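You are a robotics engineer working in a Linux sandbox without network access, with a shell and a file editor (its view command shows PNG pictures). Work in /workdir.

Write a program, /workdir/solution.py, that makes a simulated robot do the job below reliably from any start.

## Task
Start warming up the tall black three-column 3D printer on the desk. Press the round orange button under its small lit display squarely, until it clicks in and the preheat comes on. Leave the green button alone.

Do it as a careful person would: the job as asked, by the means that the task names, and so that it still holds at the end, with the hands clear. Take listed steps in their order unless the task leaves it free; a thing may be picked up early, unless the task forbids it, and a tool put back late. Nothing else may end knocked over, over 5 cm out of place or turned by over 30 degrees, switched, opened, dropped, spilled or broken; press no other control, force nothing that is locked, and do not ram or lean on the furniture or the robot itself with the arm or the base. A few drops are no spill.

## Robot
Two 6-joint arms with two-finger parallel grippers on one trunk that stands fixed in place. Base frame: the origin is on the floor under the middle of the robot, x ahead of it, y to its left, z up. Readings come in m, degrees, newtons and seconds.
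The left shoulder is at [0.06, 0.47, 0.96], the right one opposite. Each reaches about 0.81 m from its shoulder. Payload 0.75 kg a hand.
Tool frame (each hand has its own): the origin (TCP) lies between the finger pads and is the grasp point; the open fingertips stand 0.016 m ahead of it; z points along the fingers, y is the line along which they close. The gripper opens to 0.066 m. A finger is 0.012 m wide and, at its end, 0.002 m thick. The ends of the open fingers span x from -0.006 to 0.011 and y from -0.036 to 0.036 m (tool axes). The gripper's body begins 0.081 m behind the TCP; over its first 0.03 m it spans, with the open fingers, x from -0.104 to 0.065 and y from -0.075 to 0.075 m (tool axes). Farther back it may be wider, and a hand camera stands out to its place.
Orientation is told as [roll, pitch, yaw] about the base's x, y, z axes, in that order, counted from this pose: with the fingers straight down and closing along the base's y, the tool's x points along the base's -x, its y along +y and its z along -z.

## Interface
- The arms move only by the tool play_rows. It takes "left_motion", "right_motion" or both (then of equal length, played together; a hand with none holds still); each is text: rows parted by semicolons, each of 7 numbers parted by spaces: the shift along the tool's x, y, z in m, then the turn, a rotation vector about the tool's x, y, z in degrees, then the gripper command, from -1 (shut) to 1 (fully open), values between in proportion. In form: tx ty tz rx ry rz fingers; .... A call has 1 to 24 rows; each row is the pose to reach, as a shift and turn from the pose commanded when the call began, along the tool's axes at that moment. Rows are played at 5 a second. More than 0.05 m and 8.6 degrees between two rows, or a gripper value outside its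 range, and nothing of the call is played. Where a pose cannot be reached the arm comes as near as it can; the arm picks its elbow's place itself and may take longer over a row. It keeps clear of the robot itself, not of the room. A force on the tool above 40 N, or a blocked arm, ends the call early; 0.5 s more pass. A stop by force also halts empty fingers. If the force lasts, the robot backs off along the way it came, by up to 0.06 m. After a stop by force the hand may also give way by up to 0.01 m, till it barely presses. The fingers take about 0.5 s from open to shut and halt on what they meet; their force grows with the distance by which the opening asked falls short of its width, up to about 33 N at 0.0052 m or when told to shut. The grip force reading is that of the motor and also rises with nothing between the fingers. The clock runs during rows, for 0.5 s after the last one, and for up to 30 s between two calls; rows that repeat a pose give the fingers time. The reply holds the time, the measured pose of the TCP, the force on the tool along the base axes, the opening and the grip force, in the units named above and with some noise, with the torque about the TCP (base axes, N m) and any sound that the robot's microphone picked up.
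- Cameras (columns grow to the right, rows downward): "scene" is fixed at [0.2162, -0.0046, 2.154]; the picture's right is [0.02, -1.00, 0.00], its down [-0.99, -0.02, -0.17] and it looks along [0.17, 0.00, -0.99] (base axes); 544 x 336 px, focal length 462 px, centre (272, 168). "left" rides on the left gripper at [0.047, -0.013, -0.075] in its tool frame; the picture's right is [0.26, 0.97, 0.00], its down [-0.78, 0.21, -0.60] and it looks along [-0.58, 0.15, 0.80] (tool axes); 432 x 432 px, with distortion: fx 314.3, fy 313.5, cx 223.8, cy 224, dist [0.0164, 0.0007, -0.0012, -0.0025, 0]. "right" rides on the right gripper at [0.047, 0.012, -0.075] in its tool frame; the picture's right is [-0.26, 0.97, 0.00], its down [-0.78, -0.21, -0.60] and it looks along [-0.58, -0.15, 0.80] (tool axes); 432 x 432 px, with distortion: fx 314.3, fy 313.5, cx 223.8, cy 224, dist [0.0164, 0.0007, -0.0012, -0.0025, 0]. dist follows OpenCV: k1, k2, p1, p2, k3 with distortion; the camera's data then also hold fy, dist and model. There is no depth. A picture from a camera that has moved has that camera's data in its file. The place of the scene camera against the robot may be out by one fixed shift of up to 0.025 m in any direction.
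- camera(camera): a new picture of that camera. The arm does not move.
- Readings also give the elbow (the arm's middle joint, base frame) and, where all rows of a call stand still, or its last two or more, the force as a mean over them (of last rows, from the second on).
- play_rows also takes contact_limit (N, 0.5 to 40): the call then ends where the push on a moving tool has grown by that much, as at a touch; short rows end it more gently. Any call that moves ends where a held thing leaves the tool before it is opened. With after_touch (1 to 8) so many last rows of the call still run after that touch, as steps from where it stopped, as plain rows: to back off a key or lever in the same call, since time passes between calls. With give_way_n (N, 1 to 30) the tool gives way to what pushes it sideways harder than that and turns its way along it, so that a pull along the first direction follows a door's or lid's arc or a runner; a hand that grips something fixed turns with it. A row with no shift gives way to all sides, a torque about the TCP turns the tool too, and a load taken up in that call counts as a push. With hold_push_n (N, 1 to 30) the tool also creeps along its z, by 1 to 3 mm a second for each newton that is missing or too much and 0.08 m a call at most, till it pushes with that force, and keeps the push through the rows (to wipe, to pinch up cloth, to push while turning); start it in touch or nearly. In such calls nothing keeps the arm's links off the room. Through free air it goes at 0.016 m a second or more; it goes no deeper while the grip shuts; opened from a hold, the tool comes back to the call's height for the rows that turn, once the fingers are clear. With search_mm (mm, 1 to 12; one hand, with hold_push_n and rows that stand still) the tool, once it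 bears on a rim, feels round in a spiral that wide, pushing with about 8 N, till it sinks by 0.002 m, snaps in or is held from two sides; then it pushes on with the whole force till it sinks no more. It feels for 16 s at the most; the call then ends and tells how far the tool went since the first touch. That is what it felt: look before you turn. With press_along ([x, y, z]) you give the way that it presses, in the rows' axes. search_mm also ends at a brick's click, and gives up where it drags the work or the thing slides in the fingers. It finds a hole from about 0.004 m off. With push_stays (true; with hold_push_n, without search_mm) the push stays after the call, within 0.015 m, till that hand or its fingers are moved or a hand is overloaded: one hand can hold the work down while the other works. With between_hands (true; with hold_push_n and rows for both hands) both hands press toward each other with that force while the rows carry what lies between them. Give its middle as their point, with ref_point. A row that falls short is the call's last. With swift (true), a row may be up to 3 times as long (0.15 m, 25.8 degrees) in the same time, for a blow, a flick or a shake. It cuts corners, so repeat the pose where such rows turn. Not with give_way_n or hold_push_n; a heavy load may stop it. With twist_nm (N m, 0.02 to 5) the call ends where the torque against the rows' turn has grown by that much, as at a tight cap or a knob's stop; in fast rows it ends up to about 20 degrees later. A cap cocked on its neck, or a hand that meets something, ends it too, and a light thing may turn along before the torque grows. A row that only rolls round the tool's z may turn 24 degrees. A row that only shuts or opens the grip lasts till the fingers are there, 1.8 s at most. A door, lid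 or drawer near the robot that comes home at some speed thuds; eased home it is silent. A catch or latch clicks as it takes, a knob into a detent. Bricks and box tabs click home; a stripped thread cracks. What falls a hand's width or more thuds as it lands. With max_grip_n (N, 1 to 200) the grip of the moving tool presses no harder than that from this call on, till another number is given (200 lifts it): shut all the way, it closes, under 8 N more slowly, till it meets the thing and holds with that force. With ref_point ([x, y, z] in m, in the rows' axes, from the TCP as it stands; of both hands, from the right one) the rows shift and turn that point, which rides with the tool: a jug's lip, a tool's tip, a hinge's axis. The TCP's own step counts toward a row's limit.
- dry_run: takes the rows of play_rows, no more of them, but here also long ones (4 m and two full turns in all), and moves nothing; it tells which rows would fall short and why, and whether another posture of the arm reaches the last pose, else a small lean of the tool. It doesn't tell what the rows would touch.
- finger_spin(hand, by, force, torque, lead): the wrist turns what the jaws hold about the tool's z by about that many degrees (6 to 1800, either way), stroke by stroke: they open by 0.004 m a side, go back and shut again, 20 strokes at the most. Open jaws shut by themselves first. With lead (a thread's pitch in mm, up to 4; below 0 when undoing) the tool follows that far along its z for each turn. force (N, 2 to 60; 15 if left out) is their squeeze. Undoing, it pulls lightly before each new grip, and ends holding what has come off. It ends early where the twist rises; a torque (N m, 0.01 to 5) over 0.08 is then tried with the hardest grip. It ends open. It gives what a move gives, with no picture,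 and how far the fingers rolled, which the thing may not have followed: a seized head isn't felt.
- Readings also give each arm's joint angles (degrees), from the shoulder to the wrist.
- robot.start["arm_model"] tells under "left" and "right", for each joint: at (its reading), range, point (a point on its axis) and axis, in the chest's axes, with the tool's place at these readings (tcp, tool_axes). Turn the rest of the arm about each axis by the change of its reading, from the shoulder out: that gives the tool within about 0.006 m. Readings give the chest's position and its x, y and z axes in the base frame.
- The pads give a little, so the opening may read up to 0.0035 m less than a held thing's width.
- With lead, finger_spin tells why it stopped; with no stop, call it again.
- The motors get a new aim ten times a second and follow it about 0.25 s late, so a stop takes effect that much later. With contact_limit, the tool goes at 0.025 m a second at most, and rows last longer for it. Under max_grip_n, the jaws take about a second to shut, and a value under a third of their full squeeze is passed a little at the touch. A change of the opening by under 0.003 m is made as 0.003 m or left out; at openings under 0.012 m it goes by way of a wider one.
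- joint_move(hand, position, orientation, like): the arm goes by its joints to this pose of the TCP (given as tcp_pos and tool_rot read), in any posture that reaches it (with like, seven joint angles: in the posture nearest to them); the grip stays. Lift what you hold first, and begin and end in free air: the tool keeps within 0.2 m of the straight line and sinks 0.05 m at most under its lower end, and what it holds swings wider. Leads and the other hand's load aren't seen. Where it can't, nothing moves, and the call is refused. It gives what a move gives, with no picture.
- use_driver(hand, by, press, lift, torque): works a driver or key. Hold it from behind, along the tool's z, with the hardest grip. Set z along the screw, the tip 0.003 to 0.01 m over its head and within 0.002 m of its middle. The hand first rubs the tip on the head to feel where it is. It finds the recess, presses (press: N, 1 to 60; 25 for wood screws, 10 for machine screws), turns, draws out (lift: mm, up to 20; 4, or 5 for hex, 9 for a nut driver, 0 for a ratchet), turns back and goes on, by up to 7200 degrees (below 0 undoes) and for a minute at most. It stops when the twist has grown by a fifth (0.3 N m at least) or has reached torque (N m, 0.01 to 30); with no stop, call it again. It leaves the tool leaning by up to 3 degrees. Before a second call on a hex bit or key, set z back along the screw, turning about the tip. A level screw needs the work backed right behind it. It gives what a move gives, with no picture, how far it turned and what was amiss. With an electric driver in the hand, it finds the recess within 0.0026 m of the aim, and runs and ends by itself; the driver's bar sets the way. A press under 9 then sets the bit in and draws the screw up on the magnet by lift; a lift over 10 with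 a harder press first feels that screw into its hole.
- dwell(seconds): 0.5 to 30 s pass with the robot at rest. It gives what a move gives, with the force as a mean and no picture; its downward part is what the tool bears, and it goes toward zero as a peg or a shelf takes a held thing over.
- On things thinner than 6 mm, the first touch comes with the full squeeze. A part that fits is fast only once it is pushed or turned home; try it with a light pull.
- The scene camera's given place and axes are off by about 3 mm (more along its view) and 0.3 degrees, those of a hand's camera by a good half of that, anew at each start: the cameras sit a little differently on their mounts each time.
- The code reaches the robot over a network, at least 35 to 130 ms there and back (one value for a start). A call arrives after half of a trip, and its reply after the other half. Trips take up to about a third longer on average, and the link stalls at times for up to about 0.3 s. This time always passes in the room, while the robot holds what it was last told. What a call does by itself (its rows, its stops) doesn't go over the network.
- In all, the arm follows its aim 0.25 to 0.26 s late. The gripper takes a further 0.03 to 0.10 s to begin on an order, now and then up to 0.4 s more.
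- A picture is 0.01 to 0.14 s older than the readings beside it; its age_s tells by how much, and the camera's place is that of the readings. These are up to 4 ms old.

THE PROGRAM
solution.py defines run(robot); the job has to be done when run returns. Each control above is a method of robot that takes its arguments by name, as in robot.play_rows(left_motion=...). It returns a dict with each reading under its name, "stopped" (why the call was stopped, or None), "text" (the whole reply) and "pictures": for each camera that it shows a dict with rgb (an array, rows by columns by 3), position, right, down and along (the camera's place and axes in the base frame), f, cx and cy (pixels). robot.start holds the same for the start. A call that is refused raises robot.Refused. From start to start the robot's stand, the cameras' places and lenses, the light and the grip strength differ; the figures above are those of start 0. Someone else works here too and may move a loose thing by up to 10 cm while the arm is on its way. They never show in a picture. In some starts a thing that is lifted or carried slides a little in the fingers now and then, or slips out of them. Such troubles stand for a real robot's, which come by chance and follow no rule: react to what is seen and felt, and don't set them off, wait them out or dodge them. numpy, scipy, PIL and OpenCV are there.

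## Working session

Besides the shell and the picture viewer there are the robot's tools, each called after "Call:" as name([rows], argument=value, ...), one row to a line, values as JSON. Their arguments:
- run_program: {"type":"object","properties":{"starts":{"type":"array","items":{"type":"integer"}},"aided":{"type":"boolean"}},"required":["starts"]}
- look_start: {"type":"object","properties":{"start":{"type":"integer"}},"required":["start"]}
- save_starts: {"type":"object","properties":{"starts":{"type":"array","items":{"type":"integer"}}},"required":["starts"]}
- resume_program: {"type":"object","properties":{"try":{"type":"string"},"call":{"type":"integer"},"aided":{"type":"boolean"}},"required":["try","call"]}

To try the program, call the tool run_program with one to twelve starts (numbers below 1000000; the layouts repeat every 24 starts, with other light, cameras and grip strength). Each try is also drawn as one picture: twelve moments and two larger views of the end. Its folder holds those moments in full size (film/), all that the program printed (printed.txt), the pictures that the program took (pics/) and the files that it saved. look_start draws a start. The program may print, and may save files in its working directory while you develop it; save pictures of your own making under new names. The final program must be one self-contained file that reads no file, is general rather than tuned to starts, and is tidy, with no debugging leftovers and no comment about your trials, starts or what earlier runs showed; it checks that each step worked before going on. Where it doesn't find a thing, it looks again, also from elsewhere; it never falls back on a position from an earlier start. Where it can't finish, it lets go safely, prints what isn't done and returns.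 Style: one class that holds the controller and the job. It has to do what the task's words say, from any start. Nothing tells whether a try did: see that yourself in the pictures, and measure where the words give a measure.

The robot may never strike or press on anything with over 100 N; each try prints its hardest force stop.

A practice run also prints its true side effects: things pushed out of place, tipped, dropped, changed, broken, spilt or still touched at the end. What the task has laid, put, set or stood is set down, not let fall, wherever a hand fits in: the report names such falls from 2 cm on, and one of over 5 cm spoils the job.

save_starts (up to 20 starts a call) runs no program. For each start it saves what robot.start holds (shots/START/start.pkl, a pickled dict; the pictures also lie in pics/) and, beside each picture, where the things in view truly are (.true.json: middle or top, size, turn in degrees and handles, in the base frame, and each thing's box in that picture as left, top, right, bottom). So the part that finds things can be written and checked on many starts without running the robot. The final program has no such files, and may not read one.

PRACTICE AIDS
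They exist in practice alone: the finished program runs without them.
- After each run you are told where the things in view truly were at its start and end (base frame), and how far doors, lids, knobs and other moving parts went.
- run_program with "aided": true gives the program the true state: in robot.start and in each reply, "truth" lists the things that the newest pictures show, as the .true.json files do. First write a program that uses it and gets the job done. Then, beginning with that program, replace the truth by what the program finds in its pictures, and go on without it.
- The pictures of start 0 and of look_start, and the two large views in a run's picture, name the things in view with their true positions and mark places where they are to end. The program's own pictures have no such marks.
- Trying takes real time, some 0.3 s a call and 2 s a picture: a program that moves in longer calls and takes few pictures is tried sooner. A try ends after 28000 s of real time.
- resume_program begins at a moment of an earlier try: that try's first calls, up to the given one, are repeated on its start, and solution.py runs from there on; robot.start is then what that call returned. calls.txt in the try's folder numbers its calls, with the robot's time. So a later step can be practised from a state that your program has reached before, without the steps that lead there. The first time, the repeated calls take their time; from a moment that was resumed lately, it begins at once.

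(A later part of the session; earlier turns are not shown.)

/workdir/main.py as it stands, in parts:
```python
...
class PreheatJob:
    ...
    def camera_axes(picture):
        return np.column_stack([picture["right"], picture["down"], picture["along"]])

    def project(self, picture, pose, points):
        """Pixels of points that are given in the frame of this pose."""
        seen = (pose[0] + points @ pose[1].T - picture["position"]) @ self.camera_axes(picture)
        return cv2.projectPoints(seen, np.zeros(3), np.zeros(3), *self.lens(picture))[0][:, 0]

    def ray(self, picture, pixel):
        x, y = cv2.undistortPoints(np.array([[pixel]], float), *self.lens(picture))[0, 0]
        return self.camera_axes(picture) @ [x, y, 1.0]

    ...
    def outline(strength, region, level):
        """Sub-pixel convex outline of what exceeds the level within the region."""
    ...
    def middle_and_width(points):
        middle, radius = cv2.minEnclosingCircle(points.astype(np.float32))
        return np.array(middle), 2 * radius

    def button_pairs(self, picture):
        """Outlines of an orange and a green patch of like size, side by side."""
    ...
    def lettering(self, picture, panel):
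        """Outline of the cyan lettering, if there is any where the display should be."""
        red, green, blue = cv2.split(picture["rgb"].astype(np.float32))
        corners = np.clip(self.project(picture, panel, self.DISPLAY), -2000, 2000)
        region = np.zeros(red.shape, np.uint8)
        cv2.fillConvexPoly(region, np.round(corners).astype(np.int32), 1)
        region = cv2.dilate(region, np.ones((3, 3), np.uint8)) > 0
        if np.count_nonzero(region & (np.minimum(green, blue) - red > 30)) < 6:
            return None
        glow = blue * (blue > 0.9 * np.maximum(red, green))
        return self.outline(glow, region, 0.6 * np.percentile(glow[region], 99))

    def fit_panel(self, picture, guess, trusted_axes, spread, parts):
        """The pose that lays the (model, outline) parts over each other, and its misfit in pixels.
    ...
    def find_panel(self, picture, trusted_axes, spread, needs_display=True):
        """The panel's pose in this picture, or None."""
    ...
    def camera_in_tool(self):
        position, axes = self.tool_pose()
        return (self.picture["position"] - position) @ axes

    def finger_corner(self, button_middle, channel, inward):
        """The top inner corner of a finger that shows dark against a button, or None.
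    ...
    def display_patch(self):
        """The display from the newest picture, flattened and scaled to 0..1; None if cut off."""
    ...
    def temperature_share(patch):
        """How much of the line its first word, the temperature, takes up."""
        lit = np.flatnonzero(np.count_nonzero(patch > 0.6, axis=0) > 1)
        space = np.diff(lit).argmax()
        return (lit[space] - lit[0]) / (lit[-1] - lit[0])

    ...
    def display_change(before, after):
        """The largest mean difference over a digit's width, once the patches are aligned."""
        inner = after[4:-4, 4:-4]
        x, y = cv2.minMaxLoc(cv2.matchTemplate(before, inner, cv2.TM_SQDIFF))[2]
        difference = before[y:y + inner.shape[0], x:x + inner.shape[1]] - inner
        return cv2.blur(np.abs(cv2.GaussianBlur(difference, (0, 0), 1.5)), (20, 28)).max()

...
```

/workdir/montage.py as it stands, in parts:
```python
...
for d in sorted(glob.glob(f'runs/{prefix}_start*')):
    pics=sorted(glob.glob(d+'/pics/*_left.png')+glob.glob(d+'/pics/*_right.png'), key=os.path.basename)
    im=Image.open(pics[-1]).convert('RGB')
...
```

View /workdir/m022b.png

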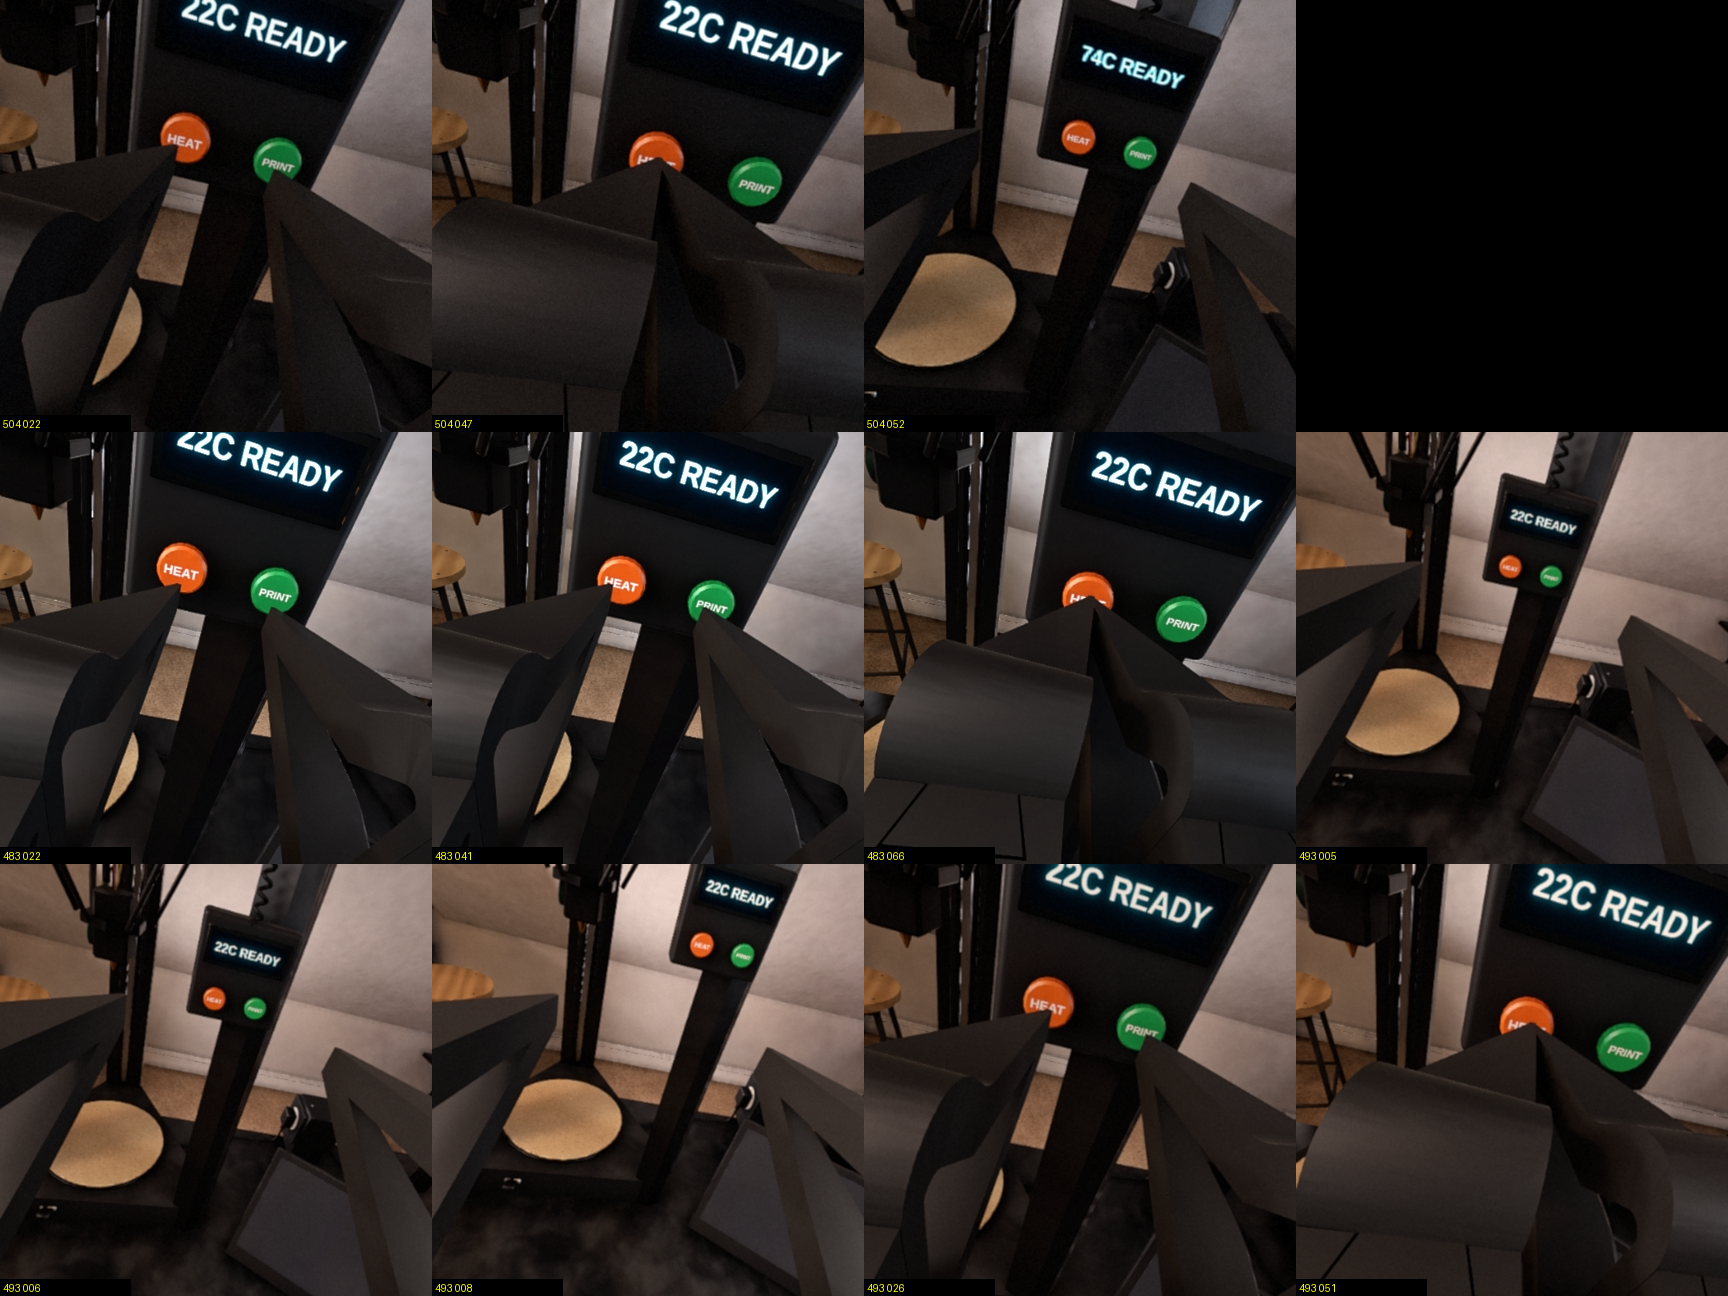

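```bash
cd /workdir && ls *.py && cat > chk493.py <<'EOF'
import json, numpy as np, cv2, types
from PIL import Image
from main import PreheatJob
def load(p):
    d=json.load(open(p+'.json')); d={k:(np.array(v) if isinstance(v,list) else v) for k,v in d.items()}
    d['rgb']=np.array(Image.open(p+'.png').convert('RGB')); return d
J=PreheatJob(types.SimpleNamespace(start={}))
sc=load('runs/022_start493/pics/001_scene')
pan=J.find_panel(sc,np.eye(3),(0.4,0.4,30.0)); print('scene',pan)
for n in ('005','006','008'):
    pic=load(f'runs/022_start493/pics/{n}_left')
    spread=(5.0,5.0,8.0)
    print(n, J.find_panel(pic,pan[1],spread))
    for orange,green in J.button_pairs(pic):
        (middle,_),(_,width)=J.middle_and_width(orange),J.middle_and_width(green)
        distance=pic['f']*J.BUTTON_DIAMETER/width
        guess=pic['position']+J.ray(pic,middle)*distance
        parts=[(J.ORANGE,orange),(J.GREEN,green)]
        panel,misfit=J.fit_panel(pic,guess,pan[1],np.minimum(spread,[5,1,30]),parts)
        letters=J.lettering(pic,panel)
        r,g,b=cv2.split(pic['rgb'].astype(np.float32))
        corners=J.project(pic,panel,J.DISPLAY); region=np.zeros(r.shape,np.uint8); cv2.fillConvexPoly(region,np.round(corners).astype(np.int32),1)
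        c=(np.minimum(g,b)-r)[region>0]
        print('  pair',middle,width,'misfit',misfit,'letters',None if letters is None else len(letters),'cyan top',np.sort(c)[-10:], (c>30).sum(), (c>15).sum())
EOF
python3 chk493.py
```

```text
ba.py
contact.py
dbg.py
disp.py
exp1.py
exp2.py
feat.py
main.py
main_old1.py
main_old2.py
mont.py
montage.py
sheet.py
solution.py
t_drift.py
t_jac.py
t_model.py
t_scene.py
t_tip.py
t_tip2.py
t_tip3.py
scene (array([0.475128  , 0.06107538, 1.12467835]), array([[ 0.99999149,  0.00367561,  0.00187209],
       [-0.00366335,  0.9999721 , -0.0065104 ],
       [-0.00189596,  0.00650348,  0.99997705]]))
005 None
  pair [214.0803833 134.2338562] 22.05893325805664 misfit 0.1102826284532945 letters None cyan top [28. 28. 28. 28. 28. 28. 28. 28. 29. 30.] 0 521
006 None
  pair [214.07836914 134.19711304] 22.05343246459961 misfit 0.09443993453511723 letters None cyan top [28. 28. 29. 29. 30. 30. 30. 31. 31. 32.] 3 516
008 (array([0.47914177, 0.05413226, 1.13291294]), array([[ 0.99938052, -0.03440195,  0.00742189],
       [ 0.03446385,  0.99937081, -0.00838025],
       [-0.00712893,  0.00863085,  0.99993734]]))
  pair [269.22787476  80.54425049] 24.791357040405273 misfit 0.11371857788728867 letters 21 cyan top [35. 35. 36. 36. 36. 36. 36. 37. 39. 39.] 46 842
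```

```bash
cd /workdir && nproc && ls shots | tr '\n' ' ' && cat > t_margin.py <<'EOF'
import json, glob, os, sys, numpy as np, cv2, types
from PIL import Image
from multiprocessing import Pool
from main import PreheatJob
def load(p):
    d=json.load(open(p+'.json')); d={k:(np.array(v) if isinstance(v,list) else v) for k,v in d.items()}
    d['rgb']=np.array(Image.open(p+'.png').convert('RGB')); return d
J=PreheatJob(types.SimpleNamespace(start={}))
def one(p):
    pic=load(p); scene='scene' in p
    spread=(0.4,0.4,30.0) if scene else (5,5,8)
    out=[]
    for orange,green in J.button_pairs(pic):
        (middle,_),(gm,width)=J.middle_and_width(orange),J.middle_and_width(green)
        distance=pic['f']*J.BUTTON_DIAMETER/width
        guess=pic['position']+J.ray(pic,middle)*distance
        parts=[(J.ORANGE,orange),(J.GREEN,green)]
        panel,misfit=J.fit_panel(pic,guess,np.eye(3),np.minimum(spread,[5,1,30]),parts)
        r,g,b=cv2.split(pic['rgb'].astype(np.float32))
        corners=np.clip(J.project(pic,panel,J.DISPLAY),-2000,2000); region=np.zeros(r.shape,np.uint8); cv2.fillConvexPoly(region,np.round(corners).astype(np.int32),1)
        region=cv2.dilate(region,np.ones((3,3),np.uint8))>0
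        if region.sum()<7: continue
        c=np.sort((np.minimum(g,b)-r)[region])[-6]
        bright=region&(b>0.6*np.percentile(b[region],99))
        col=pic['rgb'][bright].mean(0) if bright.any() else np.zeros(3)
        gs=(g-np.maximum(r,b)); gx,gy=np.round(gm).astype(int); w=max(int(width/2),1)
        ox,oy=np.round(middle).astype(int)
        gpk=np.percentile(gs[max(gy-w,0):gy+w+1,max(gx-w,0):gx+w+1],85); opk=np.percentile((r-g)[max(oy-w,0):oy+w+1,max(ox-w,0):ox+w+1],85)
        true=abs(panel[0][1]-0.02)<0.1 and abs(panel[0][2]-1.132)<0.2
        out.append((p,true,float(misfit),float(c),col.round().tolist(),float(gpk),float(opk),float(np.percentile(b[region],30))))
    return out
if __name__=='__main__':
    ps=[]
    for d in sorted(glob.glob('runs/02[12]_start*')):
        ps+= [d+'/pics/001_scene', sorted(glob.glob(d+'/pics/00[3-9]_left.png'))[0][:-4]]
    ps+=[p[:-4] for p in glob.glob('shots/*/pics/*scene.png')]
    with Pool(4) as P: R=sum(P.map(one,ps),[])
    for kind in ('scene','left'):
        for t in (True,False):
            S=sorted([x for x in R if kind in x[0] and x[1]==t],key=lambda x:x[3]*(1 if t else -1))
            print(kind,t,len(S))
            for x in S[:8]: print('   ',x)
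            if t: print('  green min',sorted(x[5] for x in S)[:5],'orange min',sorted(x[6] for x in S)[:5],'misfit max',sorted(round(x[2],2) for x in S)[-3:])
EOF
python3 t_margin.py
```

```text
2
0 1 10 11 12 121 13 14 145 15 16 169 17 18 19 193 2 20 21 22 23 25 3 4 49 5 6 7 73 8 9 97 scene True 56
    ('runs/021_start301/pics/001_scene', np.True_, 0.10260989325683312, 51.0, [178.0, 221.0, 223.0], 49.0, 80.0, 13.300003051757812)
    ('shots/15/pics/000_scene', np.True_, 0.08556924959316348, 51.0, [204.0, 240.0, 241.0], 47.0, 85.0, 12.0)
    ('runs/021_start307/pics/001_scene', np.True_, 0.12733843265372258, 56.0, [207.0, 241.0, 245.0], 45.0, 68.0, 24.0)
    ('shots/25/pics/000_scene', np.True_, 0.1285362634928191, 56.0, [122.0, 171.0, 178.0], 43.0, 77.0, 40.10000228881836)
    ('shots/169/pics/000_scene', np.True_, 0.09957965536305835, 58.0, [181.0, 232.0, 231.0], 63.0, 81.0, 14.0)
    ('shots/9/pics/000_scene', np.True_, 0.09083097216057467, 58.0, [184.0, 228.0, 229.0], 61.0, 89.0, 20.0)
    ('runs/021_start312/pics/001_scene', np.True_, 0.10513725531941276, 59.0, [204.0, 239.0, 242.0], 59.0, 89.0, 32.80000305175781)
    ('runs/021_start311/pics/001_scene', np.True_, 0.11146922638129375, 60.0, [162.0, 208.0, 211.0], 52.0, 81.0, 33.900001525878906)
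  green min [34.0, 36.80000305175781, 43.0, 45.0, 45.0] orange min [68.0, 71.0, 72.0, 73.0, 74.0] misfit max [0.19, 0.19, 0.21]
scene False 1
    ('shots/25/pics/000_scene', np.False_, 0.3164673744097257, 8.0, [43.0, 46.0, 57.0], 24.400001525878906, 74.4000015258789, 35.80000686645508)
left True 24
    ('runs/022_start493/pics/005_left', np.True_, 0.11206637583023493, 28.0, [167.0, 177.0, 175.0], 73.0, 120.0, 20.0)
    ('runs/021_start310/pics/005_left', np.True_, 0.10623418947828611, 34.0, [156.0, 178.0, 183.0], 66.0, 108.0, 15.0)
    ('runs/022_start490/pics/005_left', np.True_, 0.09585579390011212, 34.0, [142.0, 167.0, 176.0], 67.0, 103.0, 24.0)
    ('runs/021_start308/pics/005_left', np.True_, 0.11831530987990391, 39.0, [156.0, 182.0, 189.0], 64.0, 106.0, 19.0)
    ('runs/021_start305/pics/005_left', np.True_, 0.06992921953771258, 40.0, [162.0, 185.0, 195.0], 63.0, 113.0, 17.0)
    ('runs/022_start489/pics/005_left', np.True_, 0.08858469972848582, 40.0, [184.0, 206.0, 209.0], 59.0, 110.0, 11.0)
    ('runs/022_start504/pics/005_left', np.True_, 0.09851853494371099, 40.0, [163.0, 186.0, 190.0], 62.0, 110.0, 12.0)
    ('runs/021_start306/pics/005_left', np.True_, 0.11269244447484361, 41.0, [159.0, 187.0, 194.0], 64.0, 103.0, 14.0)
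  green min [55.0, 59.0, 62.0, 63.0, 63.0] orange min [91.80001831054688, 97.0, 101.0, 103.0, 103.0] misfit max [0.12, 0.14, 0.14]
left False 0
```

```bash
cd /workdir && cp main.py main_old3.py && cat > t_cast.py <<'EOF'
import json, glob, numpy as np, cv2, types
from t_margin import load, J
for p in ('runs/022_start493/pics/005_left','runs/021_start310/pics/005_left','runs/022_start483/pics/005_left','runs/022_start484/pics/005_left','runs/021_start301/pics/001_scene','shots/25/pics/000_scene'):
    pic=load(p); scene='scene' in p
    spread=(0.4,0.4,30.0) if scene else (5,5,8)
    for orange,green in J.button_pairs(pic):
        (middle,_),(gm,width)=J.middle_and_width(orange),J.middle_and_width(green)
        guess=pic['position']+J.ray(pic,middle)*pic['f']*J.BUTTON_DIAMETER/width
        panel,misfit=J.fit_panel(pic,guess,np.eye(3),np.minimum(spread,[5,1,30]),[(J.ORANGE,orange),(J.GREEN,green)])
        rgb=pic['rgb'].astype(np.float32)
        corners=np.clip(J.project(pic,panel,J.DISPLAY),-2000,2000); region=np.zeros(rgb.shape[:2],np.uint8); cv2.fillConvexPoly(region,np.round(corners).astype(np.int32),1)
        region=cv2.dilate(region,np.ones((3,3),np.uint8))>0
        px=rgb[region]; o=np.argsort(px[:,2])
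        print(p,panel[0].round(2),len(px))
        print('   ',[tuple(int(v) for v in px[c].mean(0)) for c in np.array_split(o,10)])
EOF
python3 t_cast.py
```

```text
runs/022_start493/pics/005_left [0.48 0.05 1.13] 1940
    [(1, 4, 8), (0, 6, 13), (1, 9, 17), (1, 12, 22), (2, 17, 27), (5, 24, 33), (30, 48, 53), (89, 103, 104), (145, 155, 154), (191, 201, 197)]
runs/021_start310/pics/005_left [ 0.47 -0.02  1.14] 2123
    [(1, 3, 7), (0, 4, 10), (0, 5, 13), (0, 7, 17), (0, 11, 22), (3, 18, 29), (31, 50, 59), (87, 108, 115), (138, 160, 166), (180, 202, 207)]
runs/022_start483/pics/005_left [ 0.52 -0.01  1.13] 1849
    [(2, 6, 11), (1, 7, 16), (1, 9, 20), (1, 11, 24), (1, 16, 30), (1, 20, 36), (10, 37, 52), (78, 107, 118), (168, 197, 206), (240, 254, 255)]
runs/022_start484/pics/005_left [0.47 0.04 1.15] 2735
    [(0, 3, 7), (0, 4, 10), (1, 5, 13), (0, 8, 17), (1, 12, 23), (1, 19, 31), (15, 39, 51), (73, 99, 108), (138, 166, 172), (192, 219, 224)]
runs/021_start301/pics/001_scene [0.48 0.04 1.14] 192
    [(0, 0, 0), (2, 4, 6), (7, 11, 11), (11, 18, 19), (22, 26, 26), (12, 33, 34), (22, 45, 46), (40, 75, 78), (144, 190, 193), (198, 239, 240)]
shots/25/pics/000_scene [0.48 0.05 1.13] 138
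    [(7, 15, 18), (15, 26, 27), (27, 35, 37), (31, 44, 44), (42, 60, 64), (49, 80, 86), (57, 96, 101), (70, 106, 110), (95, 142, 151), (141, 191, 197)]
shots/25/pics/000_scene [ 0.39 -0.12  1.3 ] 113
    [(0, 0, 7), (1, 3, 19), (7, 12, 30), (28, 31, 40), (41, 41, 42), (41, 42, 43), (41, 42, 44), (31, 35, 47), (38, 41, 53), (57, 59, 67)]
```

```bash
cd /workdir && python3 - <<'EOF'
s=open('main.py').read()
old='''        if np.count_nonzero(region & (np.minimum(green, blue) - red > 30)) < 6:
            return None
        glow = blue * (blue > 0.9 * np.maximum(red, green))
        return self.outline(glow, region, 0.6 * np.percentile(glow[region], 99))
'''
new='''        # The letters' cores may wash out to white, but their dim fringe stays cyan.
        if np.count_nonzero(region & (np.minimum(green, blue) > 1.2 * red + 8)) < 6:
            return None
        glow = blue * (blue > 0.8 * np.maximum(red, green))
        dark, lit = np.percentile(glow[region], [30, 99])
        return self.outline(glow, region, 0.6 * lit) if lit > 2 * dark + 30 else None
'''
assert old in s
open('main.py','w').write(s.replace(old,new))
EOF
cat > t_stress.py <<'EOF'
"""Replays recorded pictures through the picture stages, under extra casts, blur and grain."""
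import json, glob, os, sys, importlib, numpy as np, cv2, types
from PIL import Image
from multiprocessing import Pool
from scipy.spatial.transform import Rotation
from t_margin import load
cv2.setNumThreads(1)
MOD=sys.argv[1]
Job=importlib.import_module(MOD).PreheatJob
Old=importlib.import_module('main_old3').PreheatJob
PERT={'none':((1,1,1),0,0),'warm':((1.07,1,0.93),0.6,2),'cool':((0.92,1,1.08),0.6,2),'green':((0.96,1.06,0.96),0,2),
      'magenta':((1.04,0.94,1.04),0,2),'dark':((0.65,0.65,0.65),0.6,4),'bright':((1.3,1.3,1.3),0.6,2),'blur':((1,1,1),1.0,4)}
def pert(pic,name,seed):
    g,b,n=PERT[name]; x=pic['rgb'].astype(np.float32)*np.float32(g)
    if b: x=cv2.GaussianBlur(x,(0,0),b*(0.6 if x.shape[1]==544 else 1))
    x+=np.random.default_rng(seed).normal(0,n,x.shape) if n else 0
    return dict(pic,rgb=np.clip(x,0,255).round().astype(np.uint8))
def replay(cls,d,name):
    p0=load(d+'/pics/000_left'); A0=Rotation.from_euler('xyz',[0.1,0.4,0],degrees=True).as_matrix()@cls.FINGERS_DOWN
    C0=cls.camera_axes(p0); mountR=A0.T@C0; mountP=(p0['position']-[0.3007,0.47,1.1581])@A0
    J=cls(types.SimpleNamespace(start={}))
    pan=J.find_panel(pert(load(d+'/pics/001_scene'),name,0),np.eye(3),(0.4,0.4,30.0))
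    res={'scene':None if pan is None else pan[0]}
    J.panel=pan or (np.array([0.5,0,1.13]),np.eye(3))
    ps=sorted(glob.glob(d+'/pics/*_left.png'))[1:]
    res['pos']=[];res['corner']=[];res['share']=[];patches=[]
    first=True
    for i,p in enumerate(ps):
        pic=pert(load(p[:-4]),name,i)
        pan=J.find_panel(pic,J.panel[1],(5,5,8) if first else (0.7,0.7,0.7),needs_display=first)
        res['pos'].append(None if pan is None else pan[0])
        if pan is None: continue
        first=False; J.panel,J.picture=pan,pic
        A=cls.camera_axes(pic)@mountR.T; T=pic['position']-A@mountP
        J.tool_pose=lambda T=T,A=A:(T,A)
        if i==8:
            sl=J.FINGERTIP+J.TO_TOP_EDGE-J.camera_in_tool(); J.opening=0.036/(1+0.018/sl[2])
            c=(J.finger_corner(np.zeros(3),0,1.0),J.finger_corner(J.GREEN_MIDDLE,1,-1.0))
            res['corner']=None if any(x is None for x in c) else c[1][1]-c[0][1]
        if i>=len(ps)-6:
            patch=J.display_patch(); patches.append(patch)
            res['share'].append(None if patch is None else round(float(J.temperature_share(patch)),2))
    res['change']=[None if a is None or b is None else round(float(J.display_change(a,b)),3) for a,b in zip(patches,patches[1:])]
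    return res
def one(d):
    ref=replay(Old,d,'none'); lines=[]
    for name in PERT:
        r=replay(Job,d,name)
        dev=[np.linalg.norm(a-b)*1000 for a,b in zip(r['pos'],ref['pos']) if a is not None and b is not None]
        k=len(r['pos'])-7
        dp=None if r['pos'][k] is None else ((r['pos'][k]-ref['pos'][k])*1000).round(1)
        lines.append(f"{d[-3:]} {name:8s} scene {'MISS' if r['scene'] is None else round(np.linalg.norm(r['scene']-ref['scene'])*1000)} missed {sum(a is None for a in r['pos'])} dev {max(dev,default=-1):.1f} poised {dp} gap {r['corner'] and round(r['corner']*1000,1)} share {r['share']} change {r['change']}")
    return '\n'.join(lines)
if __name__=='__main__':
    ds=[glob.glob(f'runs/*_start{s}')[-1] for s in sys.argv[2:]]
    with Pool(2) as P:
        for o in P.imap(one,ds): print(o,flush=True)
EOF
time python3 t_stress.py main 493 310 490 489 306 484
```

```text
493 none     scene 0 missed 0 dev 0.4 poised [ 0. -0.  0.] gap None share [0.32, 0.38, 0.38, 0.38, 0.38, 0.38] change [0.421, 0.159, 0.269, 0.19, 0.012]
493 warm     scene 11 missed 0 dev 0.6 poised [-0.1 -0.   0. ] gap None share [0.32, 0.38, 0.38, 0.38, 0.38, 0.38] change [0.411, 0.154, 0.262, 0.173, 0.013]
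493 cool     scene 2 missed 0 dev 0.4 poised [-0. -0.  0.] gap None share [0.32, 0.38, 0.38, 0.38, 0.38, 0.38] change [0.411, 0.15, 0.259, 0.174, 0.012]
493 green    scene 0 missed 0 dev 0.3 poised [ 0. -0.  0.] gap None share [0.32, 0.38, 0.38, 0.38, 0.38, 0.38] change [0.429, 0.15, 0.263, 0.188, 0.013]
493 magenta  scene 8 missed 0 dev 0.3 poised [-0. -0.  0.] gap None share [0.32, 0.38, 0.38, 0.38, 0.38, 0.38] change [0.425, 0.157, 0.267, 0.189, 0.013]
493 dark     scene 5 missed 0 dev 0.3 poised [ 0.  -0.1  0. ] gap None share [0.32, 0.38, 0.38, 0.38, 0.38, 0.38] change [0.411, 0.151, 0.26, 0.173, 0.017]
493 bright   scene 1 missed 0 dev 0.5 poised [ 0. -0.  0.] gap None share [0.32, 0.38, 0.38, 0.38, 0.38, 0.39] change [0.451, 0.138, 0.24, 0.176, 0.021]
493 blur     scene 14 missed 0 dev 0.5 poised [-0.  -0.   0.1] gap None share [0.32, 0.38, 0.38, 0.38, 0.38, 0.38] change [0.39, 0.148, 0.244, 0.149, 0.013]
310 none     scene 0 missed 0 dev 0.0 poised [0. 0. 0.] gap 30.8 share [0.32, 0.38, 0.38, 0.38, 0.38, 0.38] change [0.427, 0.173, 0.252, 0.199, 0.015]
310 warm     scene 1 missed 0 dev 0.3 poised [-0.1  0.   0. ] gap 30.8 share [0.32, 0.38, 0.38, 0.38, 0.38, 0.38] change [0.411, 0.166, 0.242, 0.186, 0.016]
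310 cool     scene 0 missed 0 dev 0.3 poised [ 0.1  0.  -0. ] gap 30.8 share [0.32, 0.38, 0.38, 0.38, 0.38, 0.38] change [0.411, 0.162, 0.243, 0.183, 0.018]
310 green    scene 1 missed 0 dev 0.2 poised [-0.  0.  0.] gap 30.8 share [0.32, 0.38, 0.38, 0.38, 0.38, 0.38] change [0.429, 0.171, 0.267, 0.206, 0.017]
310 magenta  scene 1 missed 0 dev 0.3 poised [ 0.  0. -0.] gap 30.8 share [0.32, 0.38, 0.38, 0.38, 0.38, 0.38] change [0.425, 0.171, 0.252, 0.201, 0.015]
310 dark     scene 2 missed 0 dev 0.4 poised [-0.1  0.   0. ] gap 30.8 share [0.32, 0.38, 0.38, 0.38, 0.38, 0.38] change [0.411, 0.163, 0.242, 0.184, 0.023]
310 bright   scene 0 missed 0 dev 0.3 poised [ 0.2  0.  -0.1] gap 30.8 share [0.32, 0.38, 0.38, 0.38, 0.38, 0.38] change [0.45, 0.162, 0.261, 0.177, 0.022]
310 blur     scene 7 missed 0 dev 0.4 poised [-0.1  0.   0. ] gap 30.8 share [0.32, 0.38, 0.37, 0.38, 0.38, 0.38] change [0.393, 0.15, 0.227, 0.161, 0.019]
490 none     scene 0 missed 0 dev 0.0 poised [0. 0. 0.] gap 30.2 share [0.32, 0.38, 0.38, 0.38, 0.38, 0.38] change [0.398, 0.166, 0.237, 0.169, 0.016]
490 warm     scene 1 missed 0 dev 0.6 poised [-0.1 -0.   0. ] gap 30.2 share [0.32, 0.38, 0.38, 0.38, 0.38, 0.38] change [0.388, 0.166, 0.23, 0.161, 0.017]
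490 cool     scene 2 missed 0 dev 0.3 poised [0.1 0.  0. ] gap 30.2 share [0.32, 0.38, 0.38, 0.38, 0.38, 0.38] change [0.387, 0.167, 0.231, 0.16, 0.019]
490 green    scene 2 missed 0 dev 0.3 poised [0. 0. 0.] gap 30.2 share [0.32, 0.38, 0.38, 0.38, 0.38, 0.38] change [0.399, 0.168, 0.238, 0.168, 0.019]
490 magenta  scene 4 missed 0 dev 0.5 poised [ 0.  0. -0.] gap 30.2 share [0.32, 0.38, 0.38, 0.38, 0.38, 0.38] change [0.399, 0.167, 0.239, 0.171, 0.014]
490 dark     scene 4 missed 0 dev 1.1 poised [-0. -0.  0.] gap 30.2 share [0.32, 0.38, 0.38, 0.38, 0.38, 0.38] change [0.386, 0.166, 0.232, 0.165, 0.019]
490 bright   scene 5 missed 0 dev 0.3 poised [ 0.2  0.  -0.1] gap 30.2 share [0.32, 0.38, 0.38, 0.38, 0.39, 0.38] change [0.419, 0.191, 0.249, 0.134, 0.025]
490 blur     scene 3 missed 0 dev 1.0 poised [-0. -0.  0.] gap 30.2 share [0.32, 0.38, 0.38, 0.38, 0.38, 0.38] change [0.365, 0.162, 0.219, 0.143, 0.019]
489 none     scene 0 missed 0 dev 0.0 poised [0. 0. 0.] gap 30.2 share [0.32, 0.38, 0.38, 0.38, 0.38, 0.38] change [0.416, 0.188, 0.297, 0.246, 0.034]
489 warm     scene 3 missed 0 dev 0.3 poised [-0.1  0.   0.1] gap 30.2 share [0.32, 0.38, 0.37, 0.38, 0.38, 0.38] change [0.415, 0.182, 0.289, 0.231, 0.033]
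489 cool     scene 4 missed 0 dev 0.3 poised [-0.  0.  0.] gap 30.2 share [0.32, 0.38, 0.37, 0.38, 0.38, 0.38] change [0.414, 0.183, 0.291, 0.229, 0.032]
489 green    scene 5 missed 0 dev 0.3 poised [0. 0. 0.] gap 30.2 share [0.32, 0.38, 0.38, 0.38, 0.38, 0.38] change [0.423, 0.196, 0.3, 0.249, 0.034]
489 magenta  scene 6 missed 0 dev 0.3 poised [-0.  0.  0.] gap 30.2 share [0.32, 0.38, 0.38, 0.38, 0.38, 0.38] change [0.421, 0.188, 0.297, 0.244, 0.032]
489 dark     scene 2 missed 0 dev 0.4 poised [-0. -0.  0.] gap 30.2 share [0.32, 0.38, 0.38, 0.38, 0.38, 0.38] change [0.417, 0.181, 0.289, 0.227, 0.035]
489 bright   scene 3 missed 0 dev 0.4 poised [ 0.  0. -0.] gap 30.2 share [0.32, 0.38, 0.38, 0.38, 0.38, 0.38] change [0.454, 0.202, 0.302, 0.239, 0.043]
489 blur     scene 7 missed 0 dev 0.6 poised [-0.1  0.   0.1] gap 30.3 share [0.32, 0.37, 0.37, 0.38, 0.38, 0.38] change [0.402, 0.174, 0.272, 0.203, 0.026]
306 none     scene 0 missed 0 dev 0.0 poised [0. 0. 0.] gap 30.3 share [0.32, 0.38, 0.38, 0.38, 0.38, 0.38] change [0.407, 0.174, 0.274, 0.225, 0.017]
306 warm     scene 2 missed 0 dev 0.5 poised [ 0. -0.  0.] gap 30.3 share [0.32, 0.38, 0.38, 0.38, 0.38, 0.38] change [0.421, 0.171, 0.263, 0.211, 0.016]
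306 cool     scene 6 missed 0 dev 0.5 poised [ 0.  0. -0.] gap 30.3 share [0.32, 0.38, 0.38, 0.38, 0.38, 0.38] change [0.422, 0.171, 0.263, 0.211, 0.017]
306 green    scene 3 missed 0 dev 0.1 poised [ 0.1 -0.  -0. ] gap 30.3 share [0.32, 0.38, 0.38, 0.38, 0.38, 0.38] change [0.442, 0.175, 0.272, 0.223, 0.02]
306 magenta  scene 1 missed 0 dev 0.2 poised [ 0. -0. -0.] gap 30.3 share [0.32, 0.38, 0.38, 0.38, 0.38, 0.38] change [0.403, 0.175, 0.273, 0.225, 0.019]
306 dark     scene 1 missed 0 dev 0.9 poised [ 0. -0. -0.] gap 30.3 share [0.32, 0.38, 0.38, 0.38, 0.38, 0.38] change [0.39, 0.173, 0.263, 0.212, 0.021]
306 bright   scene 2 missed 0 dev 0.2 poised [ 0.1 -0.  -0. ] gap 30.3 share [0.32, 0.38, 0.38, 0.38, 0.38, 0.38] change [0.467, 0.171, 0.262, 0.206, 0.019]
306 blur     scene 1 missed 0 dev 1.5 poised [-0. -0.  0.] gap 30.3 share [0.32, 0.38, 0.38, 0.38, 0.38, 0.38] change [0.402, 0.164, 0.246, 0.186, 0.017]
484 none     scene 0 missed 0 dev 0.0 poised [0. 0. 0.] gap 30.7 share [0.32, 0.38, 0.38, 0.38, 0.38, 0.38] change [0.436, 0.198, 0.3, 0.21, 0.046]
484 warm     scene 6 missed 0 dev 0.1 poised [-0.1 -0.   0. ] gap 30.7 share [0.32, 0.38, 0.38, 0.38, 0.38, 0.38] change [0.418, 0.194, 0.288, 0.192, 0.038]
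484 cool     scene 8 missed 0 dev 0.2 poised [ 0.  0. -0.] gap 30.7 share [0.32, 0.38, 0.38, 0.38, 0.38, 0.38] change [0.42, 0.192, 0.285, 0.192, 0.037]
484 green    scene 2 missed 0 dev 0.2 poised [-0.  0.  0.] gap 30.7 share [0.32, 0.38, 0.38, 0.38, 0.38, 0.38] change [0.44, 0.201, 0.302, 0.206, 0.046]
484 magenta  scene 2 missed 0 dev 0.2 poised [-0. -0. -0.] gap 30.7 share [0.32, 0.38, 0.38, 0.38, 0.38, 0.38] change [0.432, 0.2, 0.3, 0.21, 0.045]
484 dark     scene 2 missed 0 dev 0.3 poised [-0.1 -0.   0. ] gap 30.7 share [0.32, 0.38, 0.38, 0.38, 0.38, 0.38] change [0.424, 0.192, 0.285, 0.196, 0.041]
484 bright   scene 5 missed 0 dev 0.3 poised [ 0.1  0.  -0.1] gap 30.8 share [0.32, 0.38, 0.38, 0.38, 0.38, 0.38] change [0.456, 0.199, 0.281, 0.162, 0.04]
484 blur     scene 6 missed 0 dev 0.4 poised [-0.1  0.   0.1] gap 30.8 share [0.32, 0.38, 0.38, 0.38, 0.38, 0.38] change [0.373, 0.187, 0.268, 0.169, 0.032]
real	1m12.118s
user	2m13.536s
sys	0m0.906s
```

```bash
cd /workdir && sed -i 's/if i==8:/if i==(10 if d.endswith("493") else 8):/' t_stress.py && python3 t_stress.py main 493 | cut -c1-90 && echo '--- old code' && python3 t_stress.py main_old3 310 2>&1 | cut -c1-90 | tail -9; cat > t_false.py <<'EOF'
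import glob, sys, types, numpy as np, cv2
from multiprocessing import Pool
sys.argv=['x','main']
from t_stress import pert, PERT, Job, load
def one(p):
    J=Job(types.SimpleNamespace(start={})); pic0=load(p); out=[]
    scene='scene' in p
    for name in PERT:
        pan=J.find_panel(pert(pic0,name,1),np.eye(3),(0.4,0.4,30.0) if scene else (4,4,30))
        if scene:
            ok=pan is not None and np.linalg.norm(pan[0]-[0.5,0.02,1.132])<0.09
            if not ok: out.append((p,name,None if pan is None else pan[0].round(3)))
        elif pan is not None: out.append((p,name,pan[0].round(3)))
    return out
if __name__=='__main__':
    ps=[d+'/pics/001_scene' for d in glob.glob('runs/02[12]_start*')]+[p[:-4] for p in glob.glob('shots/*/pics/*scene.png')]
    hs=[d+'/pics/000_right' for d in glob.glob('runs/02[12]_start*')]+[d+'/pics/000_left' for d in glob.glob('runs/02[12]_start*')]
    with Pool(2) as P:
        R=sum(P.map(one,ps),[]); print(len(ps)*len(PERT),'scene pictures; missed or wrong:',R)
        R=sum(P.map(one,hs),[]); print(len(hs)*len(PERT),'start hand pictures; found something:',R)
EOF
time python3 t_false.py
```

```text
493 none     scene 0 missed 0 dev 0.4 poised [ 0. -0.  0.] gap 30.5 share [0.32, 0.38, 0.3
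493 warm     scene 11 missed 0 dev 0.6 poised [-0.1 -0.   0. ] gap 30.5 share [0.32, 0.38,
493 cool     scene 2 missed 0 dev 0.4 poised [-0. -0.  0.] gap 30.5 share [0.32, 0.38, 0.3
493 green    scene 0 missed 0 dev 0.3 poised [ 0. -0.  0.] gap 30.5 share [0.32, 0.38, 0.3
493 magenta  scene 8 missed 0 dev 0.3 poised [-0. -0.  0.] gap 30.5 share [0.32, 0.38, 0.3
493 dark     scene 5 missed 0 dev 0.3 poised [ 0.  -0.1  0. ] gap 30.5 share [0.32, 0.38, 
493 bright   scene 1 missed 0 dev 0.5 poised [ 0. -0.  0.] gap 30.5 share [0.32, 0.38, 0.3
493 blur     scene 14 missed 0 dev 0.5 poised [-0.  -0.   0.1] gap 30.5 share [0.32, 0.38,
--- old code
310 none     scene 0 missed 0 dev 0.0 poised [0. 0. 0.] gap 30.8 share [0.32, 0.38, 0.38, 
310 warm     scene 1 missed 1 dev 0.5 poised [-0.1  0.   0. ] gap 30.8 share [0.32, 0.38, 
310 cool     scene 0 missed 0 dev 0.3 poised [ 0.1  0.  -0. ] gap 30.8 share [0.32, 0.38, 
310 green    scene 1 missed 0 dev 0.6 poised [-0.  0.  0.] gap 30.8 share [0.32, 0.38, 0.3
310 magenta  scene 1 missed 1 dev 0.5 poised [ 0.  0. -0.] gap 30.8 share [0.32, 0.38, 0.3
310 dark     scene 2 missed 1 dev 0.6 poised [-0.1  0.   0. ] gap 30.8 share [0.32, 0.38, 
310 bright   scene 0 missed 0 dev 0.3 poised [ 0.2  0.  -0.1] gap 30.8 share [0.32, 0.38, 
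310 blur     scene 7 missed 0 dev 0.4 poised [-0.1  0.   0. ] gap 30.8 share [0.32, 0.38, 
448 scene pictures; missed or wrong: []
384 start hand pictures; found something: []
real	0m35.296s
user	1m4.149s
sys	0m2.888s
```

```bash
cd /workdir && cp main.py solution.py && diff main_old3.py solution.py; md5sum solution.py; awk 'length>100' solution.py | wc -l; python3 -c "import solution"
```

```text
146c146,147
<         if np.count_nonzero(region & (np.minimum(green, blue) - red > 30)) < 6:
---
>         # The letters' cores may wash out to white, but their dim fringe stays cyan.
>         if np.count_nonzero(region & (np.minimum(green, blue) > 1.2 * red + 8)) < 6:
148,149c149,151
<         glow = blue * (blue > 0.9 * np.maximum(red, green))
<         return self.outline(glow, region, 0.6 * np.percentile(glow[region], 99))
---
>         glow = blue * (blue > 0.8 * np.maximum(red, green))
>         dark, lit = np.percentile(glow[region], [30, 99])
>         return self.outline(glow, region, 0.6 * lit) if lit > 2 * dark + 30 else None
e0c92cfe7607d5728aac000031b6dbc9  solution.py
0
```

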